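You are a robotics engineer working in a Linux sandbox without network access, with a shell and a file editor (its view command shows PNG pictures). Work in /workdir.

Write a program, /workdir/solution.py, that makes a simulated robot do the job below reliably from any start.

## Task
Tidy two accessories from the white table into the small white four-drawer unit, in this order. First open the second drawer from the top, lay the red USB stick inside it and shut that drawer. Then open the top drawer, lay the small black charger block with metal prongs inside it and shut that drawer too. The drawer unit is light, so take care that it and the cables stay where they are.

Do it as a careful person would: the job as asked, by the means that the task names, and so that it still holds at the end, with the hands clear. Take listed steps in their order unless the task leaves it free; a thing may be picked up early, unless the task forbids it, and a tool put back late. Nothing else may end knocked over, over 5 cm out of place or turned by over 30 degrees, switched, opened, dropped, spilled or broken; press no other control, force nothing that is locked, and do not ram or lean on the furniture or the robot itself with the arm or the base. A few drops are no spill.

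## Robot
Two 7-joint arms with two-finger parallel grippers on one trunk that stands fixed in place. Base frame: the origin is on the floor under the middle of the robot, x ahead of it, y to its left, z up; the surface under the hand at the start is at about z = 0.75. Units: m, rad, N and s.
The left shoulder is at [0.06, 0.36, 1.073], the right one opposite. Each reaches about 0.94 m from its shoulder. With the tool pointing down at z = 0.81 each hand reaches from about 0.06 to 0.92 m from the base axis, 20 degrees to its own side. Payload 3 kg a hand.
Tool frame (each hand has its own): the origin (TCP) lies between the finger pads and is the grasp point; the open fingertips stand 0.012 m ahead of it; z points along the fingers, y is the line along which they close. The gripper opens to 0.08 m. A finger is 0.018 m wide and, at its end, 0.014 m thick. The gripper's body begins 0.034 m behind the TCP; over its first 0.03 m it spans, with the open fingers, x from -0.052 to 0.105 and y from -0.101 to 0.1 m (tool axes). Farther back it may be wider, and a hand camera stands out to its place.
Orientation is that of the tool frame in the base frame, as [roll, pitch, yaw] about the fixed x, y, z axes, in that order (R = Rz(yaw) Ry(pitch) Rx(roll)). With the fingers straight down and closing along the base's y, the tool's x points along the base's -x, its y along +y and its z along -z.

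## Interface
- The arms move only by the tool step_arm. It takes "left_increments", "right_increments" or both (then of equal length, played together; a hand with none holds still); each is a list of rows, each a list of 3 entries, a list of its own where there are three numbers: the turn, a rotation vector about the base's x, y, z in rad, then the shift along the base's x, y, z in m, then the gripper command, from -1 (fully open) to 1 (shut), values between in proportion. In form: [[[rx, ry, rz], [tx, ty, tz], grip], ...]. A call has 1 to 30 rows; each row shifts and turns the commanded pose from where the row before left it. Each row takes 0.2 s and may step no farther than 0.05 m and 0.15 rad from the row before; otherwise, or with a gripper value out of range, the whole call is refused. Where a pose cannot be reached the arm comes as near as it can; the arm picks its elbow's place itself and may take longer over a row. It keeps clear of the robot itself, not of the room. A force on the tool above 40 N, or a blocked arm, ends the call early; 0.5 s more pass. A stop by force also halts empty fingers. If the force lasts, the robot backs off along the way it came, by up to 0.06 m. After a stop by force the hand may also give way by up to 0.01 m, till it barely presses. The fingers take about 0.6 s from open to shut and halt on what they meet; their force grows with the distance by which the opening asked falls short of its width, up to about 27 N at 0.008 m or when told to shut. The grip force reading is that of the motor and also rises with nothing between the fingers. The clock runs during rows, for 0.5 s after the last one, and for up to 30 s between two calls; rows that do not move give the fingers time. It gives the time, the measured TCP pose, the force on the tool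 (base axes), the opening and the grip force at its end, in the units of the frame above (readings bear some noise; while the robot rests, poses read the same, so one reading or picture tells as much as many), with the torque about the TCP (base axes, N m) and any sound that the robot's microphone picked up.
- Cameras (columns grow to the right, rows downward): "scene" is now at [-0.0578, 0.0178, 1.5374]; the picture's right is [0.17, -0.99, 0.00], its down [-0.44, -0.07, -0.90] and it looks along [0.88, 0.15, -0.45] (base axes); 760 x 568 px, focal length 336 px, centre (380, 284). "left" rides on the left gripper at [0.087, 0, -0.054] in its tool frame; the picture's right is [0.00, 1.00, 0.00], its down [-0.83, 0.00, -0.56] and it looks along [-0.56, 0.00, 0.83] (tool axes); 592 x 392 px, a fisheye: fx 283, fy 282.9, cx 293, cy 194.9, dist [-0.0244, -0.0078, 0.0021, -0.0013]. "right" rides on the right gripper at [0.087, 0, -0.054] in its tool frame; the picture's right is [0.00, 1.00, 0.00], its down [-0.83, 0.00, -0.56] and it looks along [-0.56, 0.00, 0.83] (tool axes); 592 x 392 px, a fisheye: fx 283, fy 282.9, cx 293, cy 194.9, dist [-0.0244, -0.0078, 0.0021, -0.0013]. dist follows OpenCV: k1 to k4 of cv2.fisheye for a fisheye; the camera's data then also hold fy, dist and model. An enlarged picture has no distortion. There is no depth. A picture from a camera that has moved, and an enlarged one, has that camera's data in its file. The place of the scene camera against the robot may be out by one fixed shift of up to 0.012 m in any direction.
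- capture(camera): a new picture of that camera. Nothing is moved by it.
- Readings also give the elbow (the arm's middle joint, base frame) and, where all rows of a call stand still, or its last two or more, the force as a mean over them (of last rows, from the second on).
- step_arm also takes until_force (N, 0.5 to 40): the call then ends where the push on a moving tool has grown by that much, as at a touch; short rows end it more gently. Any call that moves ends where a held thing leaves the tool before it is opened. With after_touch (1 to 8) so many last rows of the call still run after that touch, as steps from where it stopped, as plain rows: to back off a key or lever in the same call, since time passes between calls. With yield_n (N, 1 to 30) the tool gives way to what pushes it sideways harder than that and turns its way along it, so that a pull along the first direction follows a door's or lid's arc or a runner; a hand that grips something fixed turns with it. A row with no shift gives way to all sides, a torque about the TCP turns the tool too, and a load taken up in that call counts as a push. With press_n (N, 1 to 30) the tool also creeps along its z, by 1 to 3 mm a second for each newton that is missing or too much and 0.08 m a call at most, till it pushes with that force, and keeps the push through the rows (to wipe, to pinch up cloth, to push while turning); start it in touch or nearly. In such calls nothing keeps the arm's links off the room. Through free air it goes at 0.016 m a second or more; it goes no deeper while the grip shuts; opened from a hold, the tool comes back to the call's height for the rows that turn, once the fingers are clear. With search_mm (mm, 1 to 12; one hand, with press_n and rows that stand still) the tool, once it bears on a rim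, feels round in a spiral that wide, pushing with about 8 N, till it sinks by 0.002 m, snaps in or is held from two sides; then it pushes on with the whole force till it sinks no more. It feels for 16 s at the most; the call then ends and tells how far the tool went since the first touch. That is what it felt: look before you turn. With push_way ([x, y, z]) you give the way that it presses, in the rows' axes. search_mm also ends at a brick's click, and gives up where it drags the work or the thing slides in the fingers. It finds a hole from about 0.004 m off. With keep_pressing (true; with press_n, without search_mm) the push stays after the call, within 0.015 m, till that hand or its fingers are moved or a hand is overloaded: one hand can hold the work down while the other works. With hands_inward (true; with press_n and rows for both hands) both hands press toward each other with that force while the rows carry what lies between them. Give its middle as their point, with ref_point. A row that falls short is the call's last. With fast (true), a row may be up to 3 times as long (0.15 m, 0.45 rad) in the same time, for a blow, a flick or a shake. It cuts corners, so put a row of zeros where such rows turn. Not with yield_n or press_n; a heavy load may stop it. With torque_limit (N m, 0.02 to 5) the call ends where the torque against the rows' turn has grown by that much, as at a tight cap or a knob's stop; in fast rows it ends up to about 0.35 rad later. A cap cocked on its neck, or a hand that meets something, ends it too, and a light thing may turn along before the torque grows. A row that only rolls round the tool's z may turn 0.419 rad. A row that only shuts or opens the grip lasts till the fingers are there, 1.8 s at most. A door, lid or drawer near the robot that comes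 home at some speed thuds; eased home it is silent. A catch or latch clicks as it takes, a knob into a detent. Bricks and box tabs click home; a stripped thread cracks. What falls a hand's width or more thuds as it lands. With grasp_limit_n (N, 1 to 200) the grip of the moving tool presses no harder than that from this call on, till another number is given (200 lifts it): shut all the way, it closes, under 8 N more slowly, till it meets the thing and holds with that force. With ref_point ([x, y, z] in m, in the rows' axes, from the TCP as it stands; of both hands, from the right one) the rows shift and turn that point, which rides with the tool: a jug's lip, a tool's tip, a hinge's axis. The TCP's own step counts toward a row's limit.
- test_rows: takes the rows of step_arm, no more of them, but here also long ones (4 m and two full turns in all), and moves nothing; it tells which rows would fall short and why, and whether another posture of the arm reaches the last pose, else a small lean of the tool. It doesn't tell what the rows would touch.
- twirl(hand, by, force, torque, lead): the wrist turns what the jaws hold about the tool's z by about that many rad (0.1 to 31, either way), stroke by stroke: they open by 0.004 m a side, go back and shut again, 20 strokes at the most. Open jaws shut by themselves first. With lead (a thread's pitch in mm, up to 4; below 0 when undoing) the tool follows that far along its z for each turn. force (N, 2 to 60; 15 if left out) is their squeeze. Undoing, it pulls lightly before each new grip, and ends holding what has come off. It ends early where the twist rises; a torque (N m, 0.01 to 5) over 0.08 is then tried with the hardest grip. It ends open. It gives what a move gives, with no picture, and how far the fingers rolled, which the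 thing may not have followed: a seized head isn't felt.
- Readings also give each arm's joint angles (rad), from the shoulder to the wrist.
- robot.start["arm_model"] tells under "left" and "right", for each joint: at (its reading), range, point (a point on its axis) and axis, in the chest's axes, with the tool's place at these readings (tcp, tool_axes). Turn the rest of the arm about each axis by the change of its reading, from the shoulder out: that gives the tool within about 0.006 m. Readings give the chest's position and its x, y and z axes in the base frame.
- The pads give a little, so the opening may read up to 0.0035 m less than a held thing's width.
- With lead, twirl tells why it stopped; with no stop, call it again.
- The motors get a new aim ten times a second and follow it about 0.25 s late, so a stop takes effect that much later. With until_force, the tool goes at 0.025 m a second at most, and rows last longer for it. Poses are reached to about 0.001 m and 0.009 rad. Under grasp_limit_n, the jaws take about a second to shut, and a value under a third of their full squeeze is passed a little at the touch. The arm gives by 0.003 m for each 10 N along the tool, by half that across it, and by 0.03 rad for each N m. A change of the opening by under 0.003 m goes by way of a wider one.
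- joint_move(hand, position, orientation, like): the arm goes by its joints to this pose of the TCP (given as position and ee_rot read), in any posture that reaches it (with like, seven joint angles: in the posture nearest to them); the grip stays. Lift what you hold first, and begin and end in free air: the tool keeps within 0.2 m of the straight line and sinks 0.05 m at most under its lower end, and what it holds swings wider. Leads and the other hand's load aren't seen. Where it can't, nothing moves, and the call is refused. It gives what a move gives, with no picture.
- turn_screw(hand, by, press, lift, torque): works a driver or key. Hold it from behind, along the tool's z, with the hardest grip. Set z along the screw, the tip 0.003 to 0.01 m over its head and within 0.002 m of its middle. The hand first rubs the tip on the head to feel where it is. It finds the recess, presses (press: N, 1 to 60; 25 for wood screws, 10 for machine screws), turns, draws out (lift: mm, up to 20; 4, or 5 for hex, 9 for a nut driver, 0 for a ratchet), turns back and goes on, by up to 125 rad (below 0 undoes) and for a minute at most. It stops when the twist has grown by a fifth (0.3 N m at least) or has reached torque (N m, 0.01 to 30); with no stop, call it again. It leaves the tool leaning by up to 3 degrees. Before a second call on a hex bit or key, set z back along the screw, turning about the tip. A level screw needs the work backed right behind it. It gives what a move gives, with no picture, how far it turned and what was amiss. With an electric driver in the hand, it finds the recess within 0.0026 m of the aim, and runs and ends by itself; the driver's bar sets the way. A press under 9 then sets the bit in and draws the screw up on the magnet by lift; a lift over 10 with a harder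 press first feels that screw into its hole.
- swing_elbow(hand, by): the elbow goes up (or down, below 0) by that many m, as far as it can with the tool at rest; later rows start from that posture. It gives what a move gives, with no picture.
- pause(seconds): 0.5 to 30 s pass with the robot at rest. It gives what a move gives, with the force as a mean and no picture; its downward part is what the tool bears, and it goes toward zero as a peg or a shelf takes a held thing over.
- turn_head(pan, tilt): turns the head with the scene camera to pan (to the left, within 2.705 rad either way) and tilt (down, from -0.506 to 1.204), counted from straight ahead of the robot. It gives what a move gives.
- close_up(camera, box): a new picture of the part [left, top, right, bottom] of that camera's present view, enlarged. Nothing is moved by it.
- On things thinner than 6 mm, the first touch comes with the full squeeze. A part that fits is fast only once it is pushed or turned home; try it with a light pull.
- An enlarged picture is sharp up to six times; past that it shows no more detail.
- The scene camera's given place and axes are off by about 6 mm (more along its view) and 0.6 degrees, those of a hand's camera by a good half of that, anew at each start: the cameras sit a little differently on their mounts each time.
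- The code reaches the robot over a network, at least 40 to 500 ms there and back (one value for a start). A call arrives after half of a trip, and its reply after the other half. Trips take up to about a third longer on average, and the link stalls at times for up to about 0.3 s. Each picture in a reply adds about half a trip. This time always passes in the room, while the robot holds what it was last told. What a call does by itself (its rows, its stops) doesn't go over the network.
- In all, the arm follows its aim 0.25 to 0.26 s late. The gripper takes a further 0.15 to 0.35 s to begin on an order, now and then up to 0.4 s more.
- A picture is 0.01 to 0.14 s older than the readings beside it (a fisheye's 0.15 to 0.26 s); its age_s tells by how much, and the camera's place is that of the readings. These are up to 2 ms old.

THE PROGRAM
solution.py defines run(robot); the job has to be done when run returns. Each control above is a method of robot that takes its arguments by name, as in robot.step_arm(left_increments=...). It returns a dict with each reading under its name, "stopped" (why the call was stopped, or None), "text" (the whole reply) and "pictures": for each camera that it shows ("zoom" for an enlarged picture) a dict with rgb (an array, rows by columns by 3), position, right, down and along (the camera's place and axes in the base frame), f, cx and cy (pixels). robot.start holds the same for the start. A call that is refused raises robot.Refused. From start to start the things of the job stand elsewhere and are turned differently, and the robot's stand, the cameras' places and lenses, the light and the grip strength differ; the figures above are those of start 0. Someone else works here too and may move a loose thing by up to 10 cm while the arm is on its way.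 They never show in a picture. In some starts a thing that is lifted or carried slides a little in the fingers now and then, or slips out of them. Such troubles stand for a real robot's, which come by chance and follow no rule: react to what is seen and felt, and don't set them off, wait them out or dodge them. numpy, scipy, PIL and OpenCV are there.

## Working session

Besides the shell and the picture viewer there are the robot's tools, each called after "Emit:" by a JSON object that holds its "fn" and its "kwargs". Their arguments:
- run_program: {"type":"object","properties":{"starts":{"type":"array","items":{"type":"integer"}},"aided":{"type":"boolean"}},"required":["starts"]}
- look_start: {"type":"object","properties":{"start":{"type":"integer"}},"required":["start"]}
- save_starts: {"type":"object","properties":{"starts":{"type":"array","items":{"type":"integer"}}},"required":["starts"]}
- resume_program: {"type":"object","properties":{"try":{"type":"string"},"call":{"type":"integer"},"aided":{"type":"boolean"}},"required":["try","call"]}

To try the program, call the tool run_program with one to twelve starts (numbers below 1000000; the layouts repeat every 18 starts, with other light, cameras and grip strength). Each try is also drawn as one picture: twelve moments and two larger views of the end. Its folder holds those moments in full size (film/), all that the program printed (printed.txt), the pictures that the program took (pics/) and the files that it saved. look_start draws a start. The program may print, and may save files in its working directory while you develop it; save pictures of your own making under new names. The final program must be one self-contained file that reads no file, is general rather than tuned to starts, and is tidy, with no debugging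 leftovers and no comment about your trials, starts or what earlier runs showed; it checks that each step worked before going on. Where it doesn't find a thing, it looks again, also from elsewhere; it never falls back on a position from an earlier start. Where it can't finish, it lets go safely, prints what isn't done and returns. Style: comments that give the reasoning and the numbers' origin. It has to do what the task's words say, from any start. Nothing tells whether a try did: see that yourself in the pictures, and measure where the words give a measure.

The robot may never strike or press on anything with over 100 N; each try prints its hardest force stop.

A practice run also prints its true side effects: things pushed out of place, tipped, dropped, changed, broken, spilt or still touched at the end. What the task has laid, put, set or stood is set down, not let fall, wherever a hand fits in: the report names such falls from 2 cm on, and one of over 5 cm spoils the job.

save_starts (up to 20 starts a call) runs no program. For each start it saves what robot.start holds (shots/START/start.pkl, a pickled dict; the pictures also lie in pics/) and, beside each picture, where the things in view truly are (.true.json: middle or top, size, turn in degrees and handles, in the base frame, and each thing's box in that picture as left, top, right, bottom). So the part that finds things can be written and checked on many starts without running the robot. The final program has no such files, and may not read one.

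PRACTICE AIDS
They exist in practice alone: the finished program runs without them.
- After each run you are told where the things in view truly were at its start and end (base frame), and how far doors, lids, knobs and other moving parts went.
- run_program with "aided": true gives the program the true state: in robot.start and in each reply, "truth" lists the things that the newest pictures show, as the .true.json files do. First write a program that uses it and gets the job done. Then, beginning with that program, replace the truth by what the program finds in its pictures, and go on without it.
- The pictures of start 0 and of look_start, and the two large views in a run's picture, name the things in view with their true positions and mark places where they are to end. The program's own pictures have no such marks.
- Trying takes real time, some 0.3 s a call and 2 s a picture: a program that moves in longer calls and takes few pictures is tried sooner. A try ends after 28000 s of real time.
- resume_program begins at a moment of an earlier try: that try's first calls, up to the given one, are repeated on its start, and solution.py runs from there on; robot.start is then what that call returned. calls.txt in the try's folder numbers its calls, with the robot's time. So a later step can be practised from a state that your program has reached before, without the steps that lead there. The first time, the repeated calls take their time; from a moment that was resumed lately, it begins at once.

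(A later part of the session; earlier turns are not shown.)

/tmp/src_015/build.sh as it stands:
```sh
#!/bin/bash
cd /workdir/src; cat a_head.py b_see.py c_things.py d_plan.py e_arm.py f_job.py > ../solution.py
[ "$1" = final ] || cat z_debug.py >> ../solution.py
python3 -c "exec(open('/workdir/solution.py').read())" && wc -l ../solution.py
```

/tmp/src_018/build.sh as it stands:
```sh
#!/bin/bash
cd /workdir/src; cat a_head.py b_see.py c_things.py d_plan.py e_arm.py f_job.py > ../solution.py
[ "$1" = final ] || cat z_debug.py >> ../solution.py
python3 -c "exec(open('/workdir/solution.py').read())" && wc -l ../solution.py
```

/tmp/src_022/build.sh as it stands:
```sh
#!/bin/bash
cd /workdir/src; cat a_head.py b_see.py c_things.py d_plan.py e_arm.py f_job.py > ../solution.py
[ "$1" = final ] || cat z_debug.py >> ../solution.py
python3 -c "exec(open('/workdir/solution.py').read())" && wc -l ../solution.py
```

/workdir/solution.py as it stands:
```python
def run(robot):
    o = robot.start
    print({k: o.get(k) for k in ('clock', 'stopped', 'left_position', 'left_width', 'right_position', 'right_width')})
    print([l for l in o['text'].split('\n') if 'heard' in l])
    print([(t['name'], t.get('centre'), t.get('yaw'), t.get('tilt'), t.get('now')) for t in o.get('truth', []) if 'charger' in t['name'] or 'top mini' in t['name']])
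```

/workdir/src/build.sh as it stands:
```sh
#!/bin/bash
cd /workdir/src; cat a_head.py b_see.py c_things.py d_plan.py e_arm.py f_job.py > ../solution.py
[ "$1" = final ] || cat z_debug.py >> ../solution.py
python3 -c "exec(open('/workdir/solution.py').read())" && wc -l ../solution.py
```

Emit:
{"fn": "resume_program", "kwargs": {"try": "029_start223", "call": 117, "aided": true}}

```text
start 223: the program ran to its end; ended at 302 s after 0 calls; force stops 0; side effects: charger was dropped, not set down; plug charger was let fall 5 cm into its place; picture: runs/031_start223/film.png
truly, at the start (base frame, m): second mini drawer middle [0.982, -0.007, 0.874], slid to 0.0 (shut 0.0, open 0.15); usb stick middle [0.927, -0.243, 0.754], turned 20.0 degrees; top mini drawer middle [0.982, -0.007, 0.927], slid to 0.0 (shut 0.0, open 0.15); plug charger middle [0.8, 0.12, 0.762], turned -90.0 degrees; beige cable usb-a plug middle [0.603, -0.262, 0.754], turned 132.0 degrees; beige cable usb-c plug middle [0.677, -0.247, 0.753], turned -104.0 degrees; beige cable middle [0.694, -0.334, 0.753]; thick white cable usb-a plug middle [0.719, -0.331, 0.754], turned -88.0 degrees; thick white cable usb-c plug middle [0.697, -0.22, 0.753], turned -42.0 degrees; ivory cable usb-a plug middle [0.739, -0.252, 0.754], turned -106.0 degrees; thick white cable middle [0.754, -0.316, 0.754]; ivory cable middle [0.651, -0.153, 0.752]; grey cable middle [0.589, -0.121, 0.753]
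truly, at the end (base frame, m): second mini drawer middle [0.981, -0.007, 0.874], slid to 0.0 (shut 0.0, open 0.15); usb stick middle [0.955, -0.013, 0.869], turned 25.0 degrees; top mini drawer middle [0.841, -0.006, 0.927], slid to 0.1403 (shut 0.0, open 0.15); plug charger middle [0.806, 0.122, 0.762], turned -66.0 degrees; drawer top [0.837, -0.006, 0.917], turned -90.0 degrees; thin white cable usb-a plug middle [0.761, 0.025, 0.754], turned 177.0 degrees; ivory cable usb-c plug middle [0.681, -0.001, 0.753], turned 27.0 degrees; third mini drawer middle [0.981, -0.007, 0.822], slid to 0.0 (shut 0.0, open 0.15); mini drawer unit middle [1.0, -0.007, 0.864], turned -90.0 degrees; grey cable usb-a plug middle [0.616, 0.021, 0.754], turned -89.0 degrees; grey cable usb-c plug middle [0.727, -0.071, 0.753], turned 131.0 degrees; bottom mini drawer middle [0.981, -0.007, 0.769], slid to 0.0 (shut 0.0, open 0.15); thin white cable middle [0.61, 0.007, 0.752]; thin white cable usb-c plug middle [0.577, 0.058, 0.753], turned 4.0 degrees; beige cable middle [0.694, -0.334, 0.753]; thick white cable usb-a plug middle [0.719, -0.331, 0.754], turned -88.0 degrees
truly, parts that move: second mini drawer slides from 0 (shut) to 150 (open) mm: 0 at the start, 0 to 138.2 on the way, 0 at the end; top mini drawer slides from 0 (shut) to 150 (open) mm: 0 at the start, 0 to 140.3 on the way, 140.3 at the end; third mini drawer slides from 0 (shut) to 150 (open) mm: 0 at the start, 0 to 0 on the way, 0 at the end; bottom mini drawer slides from 0 (shut) to 150 (open) mm: 0 at the start, 0 to 0 on the way, 0 at the end
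{'clock': 301.5, 'stopped': 'stopped in row 8 (left hand): the held thing left the tool; the commanded pose is now the measured one', 'left_position': [0.8003, 0.1292, 0.9193], 'left_width': 0.0201, 'right_position': [0.7003, -0.3597, 1.1087], 'right_width': 0.0799}
[]
[('top mini drawer', [0.841, -0.006, 0.927], None, None, 0.1403), ('plug charger', [0.806, 0.122, 0.762], -66.0, 0, None)]
```

```bash
cd /workdir; cat src/z_drop.py; grep -H "left the tool" runs/*/debug.txt | sed -E 's/stopped in row ([0-9]+).*/row \1/; s/F\[[^]]*\]//; s#runs/##; s#/debug.txt:##' | cut -c1-130; ls -d runs/* | wc -l
```

```text
# ======== development only: let the thing go somewhere along the carry, to exercise the recovery
_carry = Job.carry; _done = set()
def _carry2(self, arm, sighting, path, step):
    if len(path) > 1 and sighting.thing not in _done:
        _done.add(sighting.thing)
        rng = np.random.default_rng(int(self.robot.start['pictures']['scene']['rgb'].sum()) + len(_done))
        f = rng.uniform(0.45, 0.95) if sighting.thing is STICK else rng.uniform(0.1, 0.9)
        _say('   DROP at', round(f, 2))
        if not _carry(self, arm, sighting, path[:1], step): return False
        arm.move(path[0].toward(path[1], f), step=step)
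        arm.jaws(arm.width + 0.008); arm.jaws(0)
        return self.holds(arm, sighting) and _carry(self, arm, sighting, path[1:], step)
    return _carry(self, arm, sighting, path, step)
Job.carry = _carry2
011_start12   [101] l [799.9 230.9 798.3] w11.3  [] t250.6  row 5
014_start28   [39] l [818.3  44.3 890.9] w9.3  ['grasp_limit_n'] t102.3  row 3
014_start28   [59] r [ 813.2 -122.8  938.9] w0.0  [] t147.8  heard: thud|row 7
014_start28   [133] l [750.2 181.6 798.3] w11.6  [] t317.8  row 6
015_start28   [60] r [771.6  -6.8 946.4] w0.7  [] t150.2  heard: thud|row 13
015_start34   [117] l [630.  292.8 881.8] w4.9  [] t282.9  row 10
015_start35   [61] r [ 875.8 -260.2  919.9] w0.0  [] t164.7  row 3
015_start52   [40] l [818.  142.5 891.3] w9.6  ['grasp_limit_n'] t108.2  row 3
017_start3   [40] r [ 895.3 -358.5  765.3] w17.6  ['grasp_limit_n'] t90.0  row 1
021_start52   [36] l [817.3 143.  892.1] w11.7  ['grasp_limit_n'] t98.5  row 3
022_start100   [53] r [ 858.7 -223.7  900.8] w0.0  [] t129.8  row 6
022_start108   [106] l [800.1  79.4 797.9] w0.2  [] t262.5  row 6
022_start108   [115] l [801.4  74.2 797.4] w0.1  [] t286.4  row 6
022_start108   [124] l [801.   74.4 799.1] w0.0  [] t310.1  row 6
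022_start108   [156] l [787.7  83.6 964.5] w0.2  [] t403.1  heard: thud|row 10
022_start110   [54] r [ 834.8 -249.   892.8] w0.2  [] t130.3  row 6
130
```

View /tmp/a.png

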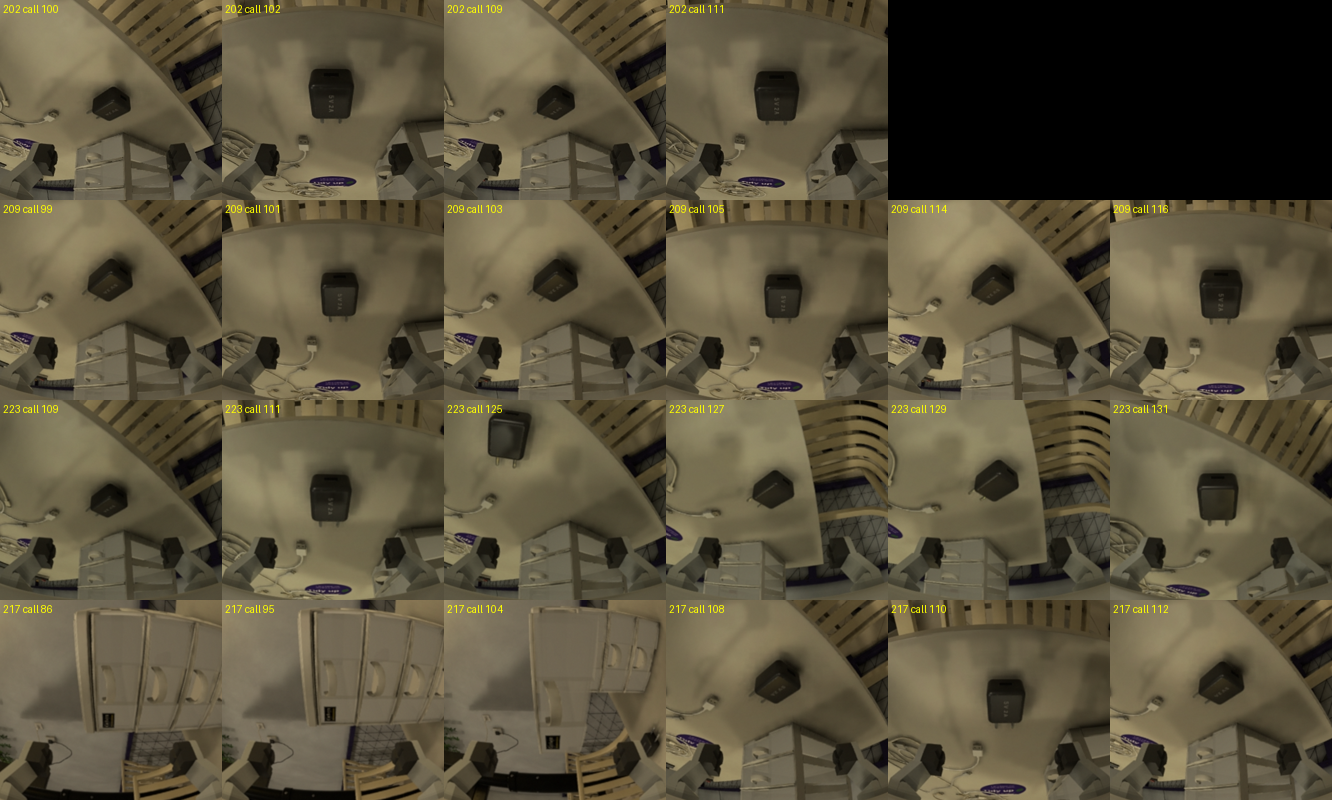

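```bash
cd /workdir; cp /tmp/final_023.py solution.py; grep -n -B14 -A22 "^   \[60\] r" runs/015_start28/debug.txt | cut -c1-200; echo ------; grep -n -B10 -A8 "^   \[59\] r" runs/014_start28/debug.txt | cut -c1-200; echo -----; for f in runs/021_*/debug.txt; do echo $f; grep -A14 "DROP at" $f | grep -E "DROP|TRUE (usb|plug)|lies_in =|lay =" | cut -c1-100 | tr '\n' '|' | cut -c1-700; echo; done
```

```text
32-   see = S[ 846.  -223.8] 52deg w18 c0.70
33-   locate = (right,S[ 846.  -223.8] 52deg w18 c0.70)
34-> pick (right,S[ 846.  -223.8] 52deg w18 c0.70,P[ 846 -224  763][52 85  0],0.038)
35-   see = S[ 846.4 -223.9] 52deg w18 c0.76
36-   [55] r [ 846.3 -223.6  763.2] w37.7 F[0.1, 0.2, -0.2] ['until_force'] t138.8  stopped in row 18 (right hand): the force on the tool changed by as much as was asked; the commanded pose now lies o
37-   [57] r [ 846.3 -222.5  764.8] w17.3 F[0.4, 0.1, 0.5] ['grasp_limit_n'] t142.4  
38-      TRUE usb [0.85, -0.22, 0.783] 51.0 0
39-   [58] r [ 846.7 -223.4  793.6] w17.3 F[0.3, 1.1, -1.1] [] t144.3  
40-   pick = True
41-> lay (right,S[ 846.  -223.8] 52deg w18 c0.70,1)
42-   lay = P[757  34 881][30 85  0]
43-      TRUE usb [0.85, -0.219, 0.92] 52.0 0
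44-   [59] r [ 846.5 -223.4  929.7] w17.3 F[1.0, 0.5, -0.3] [] t147.0  
45-      TRUE usb [0.801, -0.077, 0.754] 42.0 0
46:   [60] r [771.6  -6.8 946.4] w0.7 F[-0.9, 0.8, 0.8] [] t150.2  heard: thud|stopped in row 13 (right hand): the held thing left the tool; the commanded pose is now the measured one
47-   lay = False
48-> lies_in (right,stick,1)
49-   share_in_drawer = 0.000
50-   share_in_drawer = 0.000
51-   share_in_drawer = 0.000
52-   lies_in = False
53-> locate (stick)
54-   see = S[795.2 -81.5] 42deg w18 c0.77
55-   see = S[795.7 -81.4] 42deg w18 c0.78
56-   locate = (right,S[795.7 -81.4] 42deg w18 c0.78)
57-> pick (right,S[795.7 -81.4] 42deg w18 c0.78,P[796 -81 763][72 75  0],0.053)
58-   see = S[796.2 -81.2] 42deg w18 c0.55
59-   [75] r [795.9 -80.7 764. ] w52.9 F[0.5, 0.5, 0.7] ['until_force'] t176.7  stopped in row 19 (right hand): the force on the tool changed by as much as was asked; the commanded pose now lies on th
60-      TRUE usb [0.799, -0.072, 0.755] 72.0 0
61-   [77] r [796.3 -80.7 765.1] w17.2 F[0.2, -0.8, 0.3] ['grasp_limit_n'] t181.0  
62-      TRUE usb [0.799, -0.072, 0.784] 72.0 0
63-   [78] r [796.4 -80.6 795.2] w17.2 F[-0.3, 0.9, 0.3] [] t182.8  
64-   pick = True
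65-> lay (right,S[795.7 -81.4] 42deg w18 c0.78,1)
66-   lay = P[757  34 883][30 78  0]
67-      TRUE usb [0.798, -0.071, 0.936] 72.0 0
68-   [79] r [795.1 -79.8 947.2] w17.2 F[0.0, -0.1, 0.5] [] t185.4  
------
40-   [54] r [ 847.1 -222.2  763.1] w38.2 F[0.1, 0.2, -0.2] ['until_force'] t137.3  stopped in row 14 (right hand): the force on the tool changed by as much as was asked; the commanded
41-   [56] r [ 847.1 -222.2  764.3] w17.7 F[0.4, 0.8, 0.3] ['grasp_limit_n'] t141.2  
42-      TRUE usb [0.851, -0.219, 0.784] 51.0 0
43-   [57] r [ 847.2 -222.7  794.1] w17.7 F[0.5, -0.5, 0.6] [] t143.1  
44-   pick = True
45-> lay (right,S[ 847.3 -223.3] 51deg w18 c0.72,1)
46-   lay = P[758  34 881][30 85  0]
47-      TRUE usb [0.85, -0.219, 0.92] 51.0 0
48-   [58] r [ 847.3 -222.6  930.1] w17.7 F[-0.2, 0.4, -0.5] [] t145.8  
49-      TRUE usb [0.841, -0.191, 0.754] 49.0 0
50:   [59] r [ 813.2 -122.8  938.9] w0.0 F[0.4, 2.0, 0.2] [] t147.8  heard: thud|stopped in row 7 (right hand): the held thing left the tool; the commanded pose is now the measured 
51-   lay = False
52-> lies_in (right,stick,1)
53-   find_things ()
54-   find_things ()
55-   lies_in = False
56-> locate (stick)
57-   find_things (S[ 836.6 -195.7] 50deg w18 c0.68,S[ 836.8 -195.5] 50deg w18 c0.67)
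58-   see = S[ 836.6 -195.7] 50deg w18 c0.68
-----
runs/021_start0/debug.txt
   DROP at 0.47|      TRUE usb [0.851, -0.349, 0.872] 138.0 4|      TRUE usb [0.804, -0.226, 0.907] 158.0 1|      TRUE usb [0.804, -0.226, 0.754] 158.0 0|   lay = False|   lies_in = False|   DROP at 0.71|      TRUE plug [0.799, 0.069, 0.986] -90.0 0|      TRUE plug [0.819, -0.019, 1.008] -40.0 11|      TRUE plug [0.841, -0.035, 0.929] -33.0 0|   lay = False|   lies_in = True|      TRUE plug [0.844, -0.035, 0.929] -33.0 0|

runs/021_start11/debug.txt

runs/021_start13/debug.txt
   DROP at 0.86|      TRUE usb [0.9, -0.476, 0.862] -168.0 0|      TRUE usb [0.813, -0.125, 0.933] -177.0 4|      TRUE usb [0.793, -0.064, 0.869] -144.0 0|   lay = False|   lies_in = True|      TRUE usb [0.797, -0.064, 0.869] -144.0 0|   DROP at 0.51|      TRUE plug [0.8, 0.069, 0.987] -90.0 0|      TRUE plug [0.812, 0.004, 1.001] -54.0 7|      TRUE usb [0.93, -0.064, 0.869] -145.0 0|      TRUE plug [0.808, -0.041, 0.935] -14.0 90|   lay = False|   lies_in = True|      TRUE plug [0.81, -0.041, 0.935] -14.0 90|

runs/021_start3/debug.txt
   DROP at 0.92|      TRUE usb [0.898, -0.353, 0.889] 55.0 0|      TRUE usb [0.82, -0.042, 0.939] 9.0 5|      TRUE usb [0.82, -0.042, 0.869] 9.0 0|   lay = False|   lies_in = True|      TRUE usb [0.824, -0.042, 0.869] 9.0 0|   DROP at 0.31|      TRUE plug [0.799, 0.12, 0.988] -90.0 0|      TRUE plug [0.809, 0.077, 0.995] -70.0 3|      TRUE plug [0.761, 0.057, 0.768] -156.0 90|   lay = False|   lies_in = False|

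runs/021_start33/debug.txt

runs/021_start4/debug.txt
   DROP at 0.61|      TRUE usb [0.846, -0.204, 0.905] 63.0 0|      TRUE usb [0.788, -0.062, 0.928] 37.0 2|      TRUE usb [0.789, -0.063, 0.754] 38.0 0|   lay = False|   lies_in = False|   DROP at 0.78|      TRUE plug [0.75, 0.169, 0.988] -89.0 0|      TRUE plug [0.773, 0.066, 0.993] -39.0 1|      TRUE plug [0.777, 0.064, 0.929] -41.0 0|   lay = False|   lies_in = True|      TRUE plug [0.783, 0.064, 0.929] -41.0 0|

runs/021_start52/debug.txt
   DROP at 0.81|      TRUE usb [0.851, -0.328, 0.83] 123.0 1|      TRUE usb [0.757, 0.035, 0.923] -178.0 2|      TRUE usb [0.756, 0.034, 0.754] -177.0 0|   lay = False|   lies_in = False|   DROP at 0.88|      TRUE plug [0.751, 0.271, 0.987] -90.0 0|      TRUE plug [0.773, 0.155, 1.002] -18.0 2|      TRUE plug [0.786, 0.143, 0.929] -26.0 0|   lay = False|   lies_in = True|      TRUE plug [0.79, 0.143, 0.929] -26.0 0|

runs/021_start6/debug.txt
   DROP at 0.45|      TRUE usb [0.84, -0.279, 0.89] 136.0 0|      TRUE usb [0.812, -0.166, 0.914] 167.0 0|      TRUE usb [0.812, -0.166, 0.754] 167.0 0|   lay = False|   lies_in = False|   DROP at 0.81|      TRUE plug [0.8, 0.121, 0.987] -90.0 0|      TRUE plug [0.824, 0.01, 1.007] -39.0 8|      TRUE plug [0.836, -0.008, 0.948] -27.0 90|   lay = False|   lies_in = True|      TRUE plug [0.84, -0.008, 0.948] -178.0 90|      TRUE usb [1.003, -0.023, 0.869] -155.0 0|
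```

```bash
cd /workdir; sed -n 105,114p runs/023_start209/calls.txt | tr '\n' ';'; echo; sed -n 86,95p runs/029_start217/calls.txt | tr '\n' ';'; cat > solution.py <<'E'
def run(robot):
    o = robot.start
    print({k: o.get(k) for k in ('clock', 'stopped', 'left_position', 'left_width', 'right_position', 'right_width')})
E
```

```text
105 262.4 s capture;106 265.4 s step_arm;107 267.3 s step_arm;108 273.9 s step_arm;109 276.5 s step_arm;110 278.9 s step_arm;111 280.9 s step_arm;112 282.4 s step_arm;113 285.6 s step_arm;114 285.8 s capture;
86 224.9 s capture;87 228.9 s step_arm;88 230.2 s step_arm;89 232.2 s step_arm;90 235.5 s step_arm;91 236.9 s step_arm;92 239.2 s step_arm;93 240.5 s step_arm;94 242.2 s step_arm;95 242.3 s capture;
```

Emit:
{"fn": "resume_program", "kwargs": {"try": "023_start209", "call": 110, "aided": true}}

```text
start 209: the program ran to its end; ended at 278 s after 0 calls; force stops 0; side effects: charger is still touched; picture: runs/032_start209/film.png
truly, at the start (base frame, m): second mini drawer middle [0.982, -0.006, 0.874], slid to 0.0 (shut 0.0, open 0.15); usb stick middle [0.947, -0.217, 0.754], turned -141.0 degrees; top mini drawer middle [0.982, -0.006, 0.927], slid to 0.0 (shut 0.0, open 0.15); plug charger middle [0.8, 0.12, 0.762], turned -90.0 degrees; grey cable middle [0.589, -0.121, 0.753]; beige cable usb-a plug middle [0.603, -0.262, 0.754], turned 132.0 degrees; ivory cable middle [0.652, -0.152, 0.752]; beige cable usb-c plug middle [0.677, -0.247, 0.753], turned -104.0 degrees; thick white cable usb-c plug middle [0.697, -0.22, 0.753], turned -42.0 degrees; thin white cable usb-c plug middle [0.577, 0.058, 0.753], turned 4.0 degrees; thin white cable middle [0.61, 0.007, 0.752]; beige cable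 middle [0.694, -0.334, 0.753]; ivory cable usb-a plug middle [0.739, -0.252, 0.754], turned -106.0 degrees
truly, at the end (base frame, m): second mini drawer middle [0.98, -0.008, 0.874], slid to 0.0 (shut 0.0, open 0.15); usb stick middle [0.938, -0.022, 0.869], turned -155.0 degrees; top mini drawer middle [0.841, -0.007, 0.927], slid to 0.1388 (shut 0.0, open 0.15); plug charger middle [0.796, 0.119, 0.762], turned -89.0 degrees; drawer top [0.837, -0.007, 0.917], turned -90.0 degrees; thin white cable usb-a plug middle [0.761, 0.025, 0.754], turned 177.0 degrees; ivory cable usb-c plug middle [0.681, -0.001, 0.753], turned 27.0 degrees; grey cable usb-a plug middle [0.616, 0.021, 0.754], turned -88.0 degrees; grey cable usb-c plug middle [0.727, -0.071, 0.753], turned 131.0 degrees; thin white cable middle [0.61, 0.007, 0.752]; thin white cable usb-c plug middle [0.577, 0.058, 0.753], turned 4.0 degrees; bottom mini drawer middle [0.98, -0.008, 0.769], slid to 0.0001 (shut 0.0, open 0.15); third mini drawer middle [0.98, -0.008, 0.822], slid to 0.0 (shut 0.0, open 0.15); mini drawer unit middle [0.999, -0.008, 0.864], turned -90.0 degrees; ivory cable middle [0.652, -0.152, 0.752]; grey cable middle [0.589, -0.121, 0.753]
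truly, parts that move: second mini drawer slides from 0 (shut) to 150 (open) mm: 0 at the start, 0 to 139 on the way, 0 at the end; top mini drawer slides from 0 (shut) to 150 (open) mm: 0 at the start, 0 to 138.8 on the way, 138.8 at the end; third mini drawer slides from 0 (shut) to 150 (open) mm: 0 at the start, 0 to 0.1 on the way, 0 at the end; bottom mini drawer slides from 0 (shut) to 150 (open) mm: 0 at the start, 0 to 0.2 on the way, 0.1 at the end
{'clock': 277.7, 'stopped': None, 'left_position': [0.7954, 0.14, 0.7672], 'left_width': 0.0355, 'right_position': [0.7, -0.36, 1.1099], 'right_width': 0.0801}
```

Emit:
{"fn": "resume_program", "kwargs": {"try": "029_start217", "call": 91, "aided": true}}

```text
start 217: the program ran to its end; ended at 234 s after 0 calls; force stops 0; side effects: none; picture: runs/033_start217/film.png
truly, at the start (base frame, m): second mini drawer middle [0.982, -0.007, 0.874], slid to 0.0 (shut 0.0, open 0.15); usb stick middle [0.887, -0.143, 0.754], turned -27.0 degrees; top mini drawer middle [0.982, -0.007, 0.927], slid to 0.0 (shut 0.0, open 0.15); plug charger middle [0.8, 0.12, 0.762], turned -90.0 degrees; beige cable usb-a plug middle [0.603, -0.262, 0.754], turned 132.0 degrees; grey cable middle [0.589, -0.121, 0.753]; ivory cable middle [0.651, -0.153, 0.752]; beige cable usb-c plug middle [0.677, -0.247, 0.753], turned -104.0 degrees; thick white cable usb-c plug middle [0.697, -0.22, 0.753], turned -42.0 degrees; beige cable middle [0.694, -0.334, 0.753]; ivory cable usb-a plug middle [0.739, -0.252, 0.754], turned -106.0 degrees; thick white cable usb-a plug middle [0.719, -0.331, 0.754], turned -88.0 degrees
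truly, at the end (base frame, m): second mini drawer middle [0.981, -0.007, 0.874], slid to 0.0 (shut 0.0, open 0.15); usb stick middle [0.955, -0.014, 0.869], turned 25.0 degrees; top mini drawer middle [0.978, -0.007, 0.927], slid to 0.003 (shut 0.0, open 0.15); plug charger middle [0.8, 0.12, 0.762], turned -90.0 degrees; mini drawer unit middle [1.0, -0.007, 0.864], turned -90.0 degrees; third mini drawer middle [0.981, -0.007, 0.822], slid to 0.0 (shut 0.0, open 0.15); thin white cable usb-a plug middle [0.761, 0.025, 0.754], turned 177.0 degrees; bottom mini drawer middle [0.981, -0.007, 0.769], slid to 0.0 (shut 0.0, open 0.15); grey cable usb-c plug middle [0.727, -0.071, 0.753], turned 131.0 degrees; ivory cable usb-c plug middle [0.681, -0.001, 0.753], turned 27.0 degrees; grey cable usb-a plug middle [0.616, 0.021, 0.754], turned -89.0 degrees; thin white cable middle [0.61, 0.007, 0.752]; ivory cable middle [0.651, -0.153, 0.752]; thick white cable usb-c plug middle [0.697, -0.22, 0.753], turned -42.0 degrees; ivory cable usb-a plug middle [0.739, -0.252, 0.754], turned -106.0 degrees; thin white cable usb-c plug middle [0.577, 0.058, 0.753], turned 4.0 degrees
truly, parts that move: second mini drawer slides from 0 (shut) to 150 (open) mm: 0 at the start, 0 to 138.5 on the way, 0 at the end; top mini drawer slides from 0 (shut) to 150 (open) mm: 0 at the start, 0 to 3 on the way, 3 at the end; third mini drawer slides from 0 (shut) to 150 (open) mm: 0 at the start, 0 to 0 on the way, 0 at the end; bottom mini drawer slides from 0 (shut) to 150 (open) mm: 0 at the start, 0 to 0 on the way, 0 at the end
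{'clock': 234.2, 'stopped': 'stopped in row 5 (right hand): the held thing left the tool; the commanded pose is now the measured one', 'left_position': [0.698, 0.3609, 1.1101], 'left_width': 0.0801, 'right_position': [0.8531, -0.0029, 0.9428], 'right_width': 0.0057}
```

```bash
cd /workdir; src/build.sh final; cmp solution.py runs/029_start223/solution.py && cmp solution.py runs/023_start200/solution.py && echo "solution.py is the file of the 24 unaided tries"; grep -c -E "truth|debug|_Spy" solution.py
```

```text
1274 ../solution.py
solution.py is the file of the 24 unaided tries
0
```

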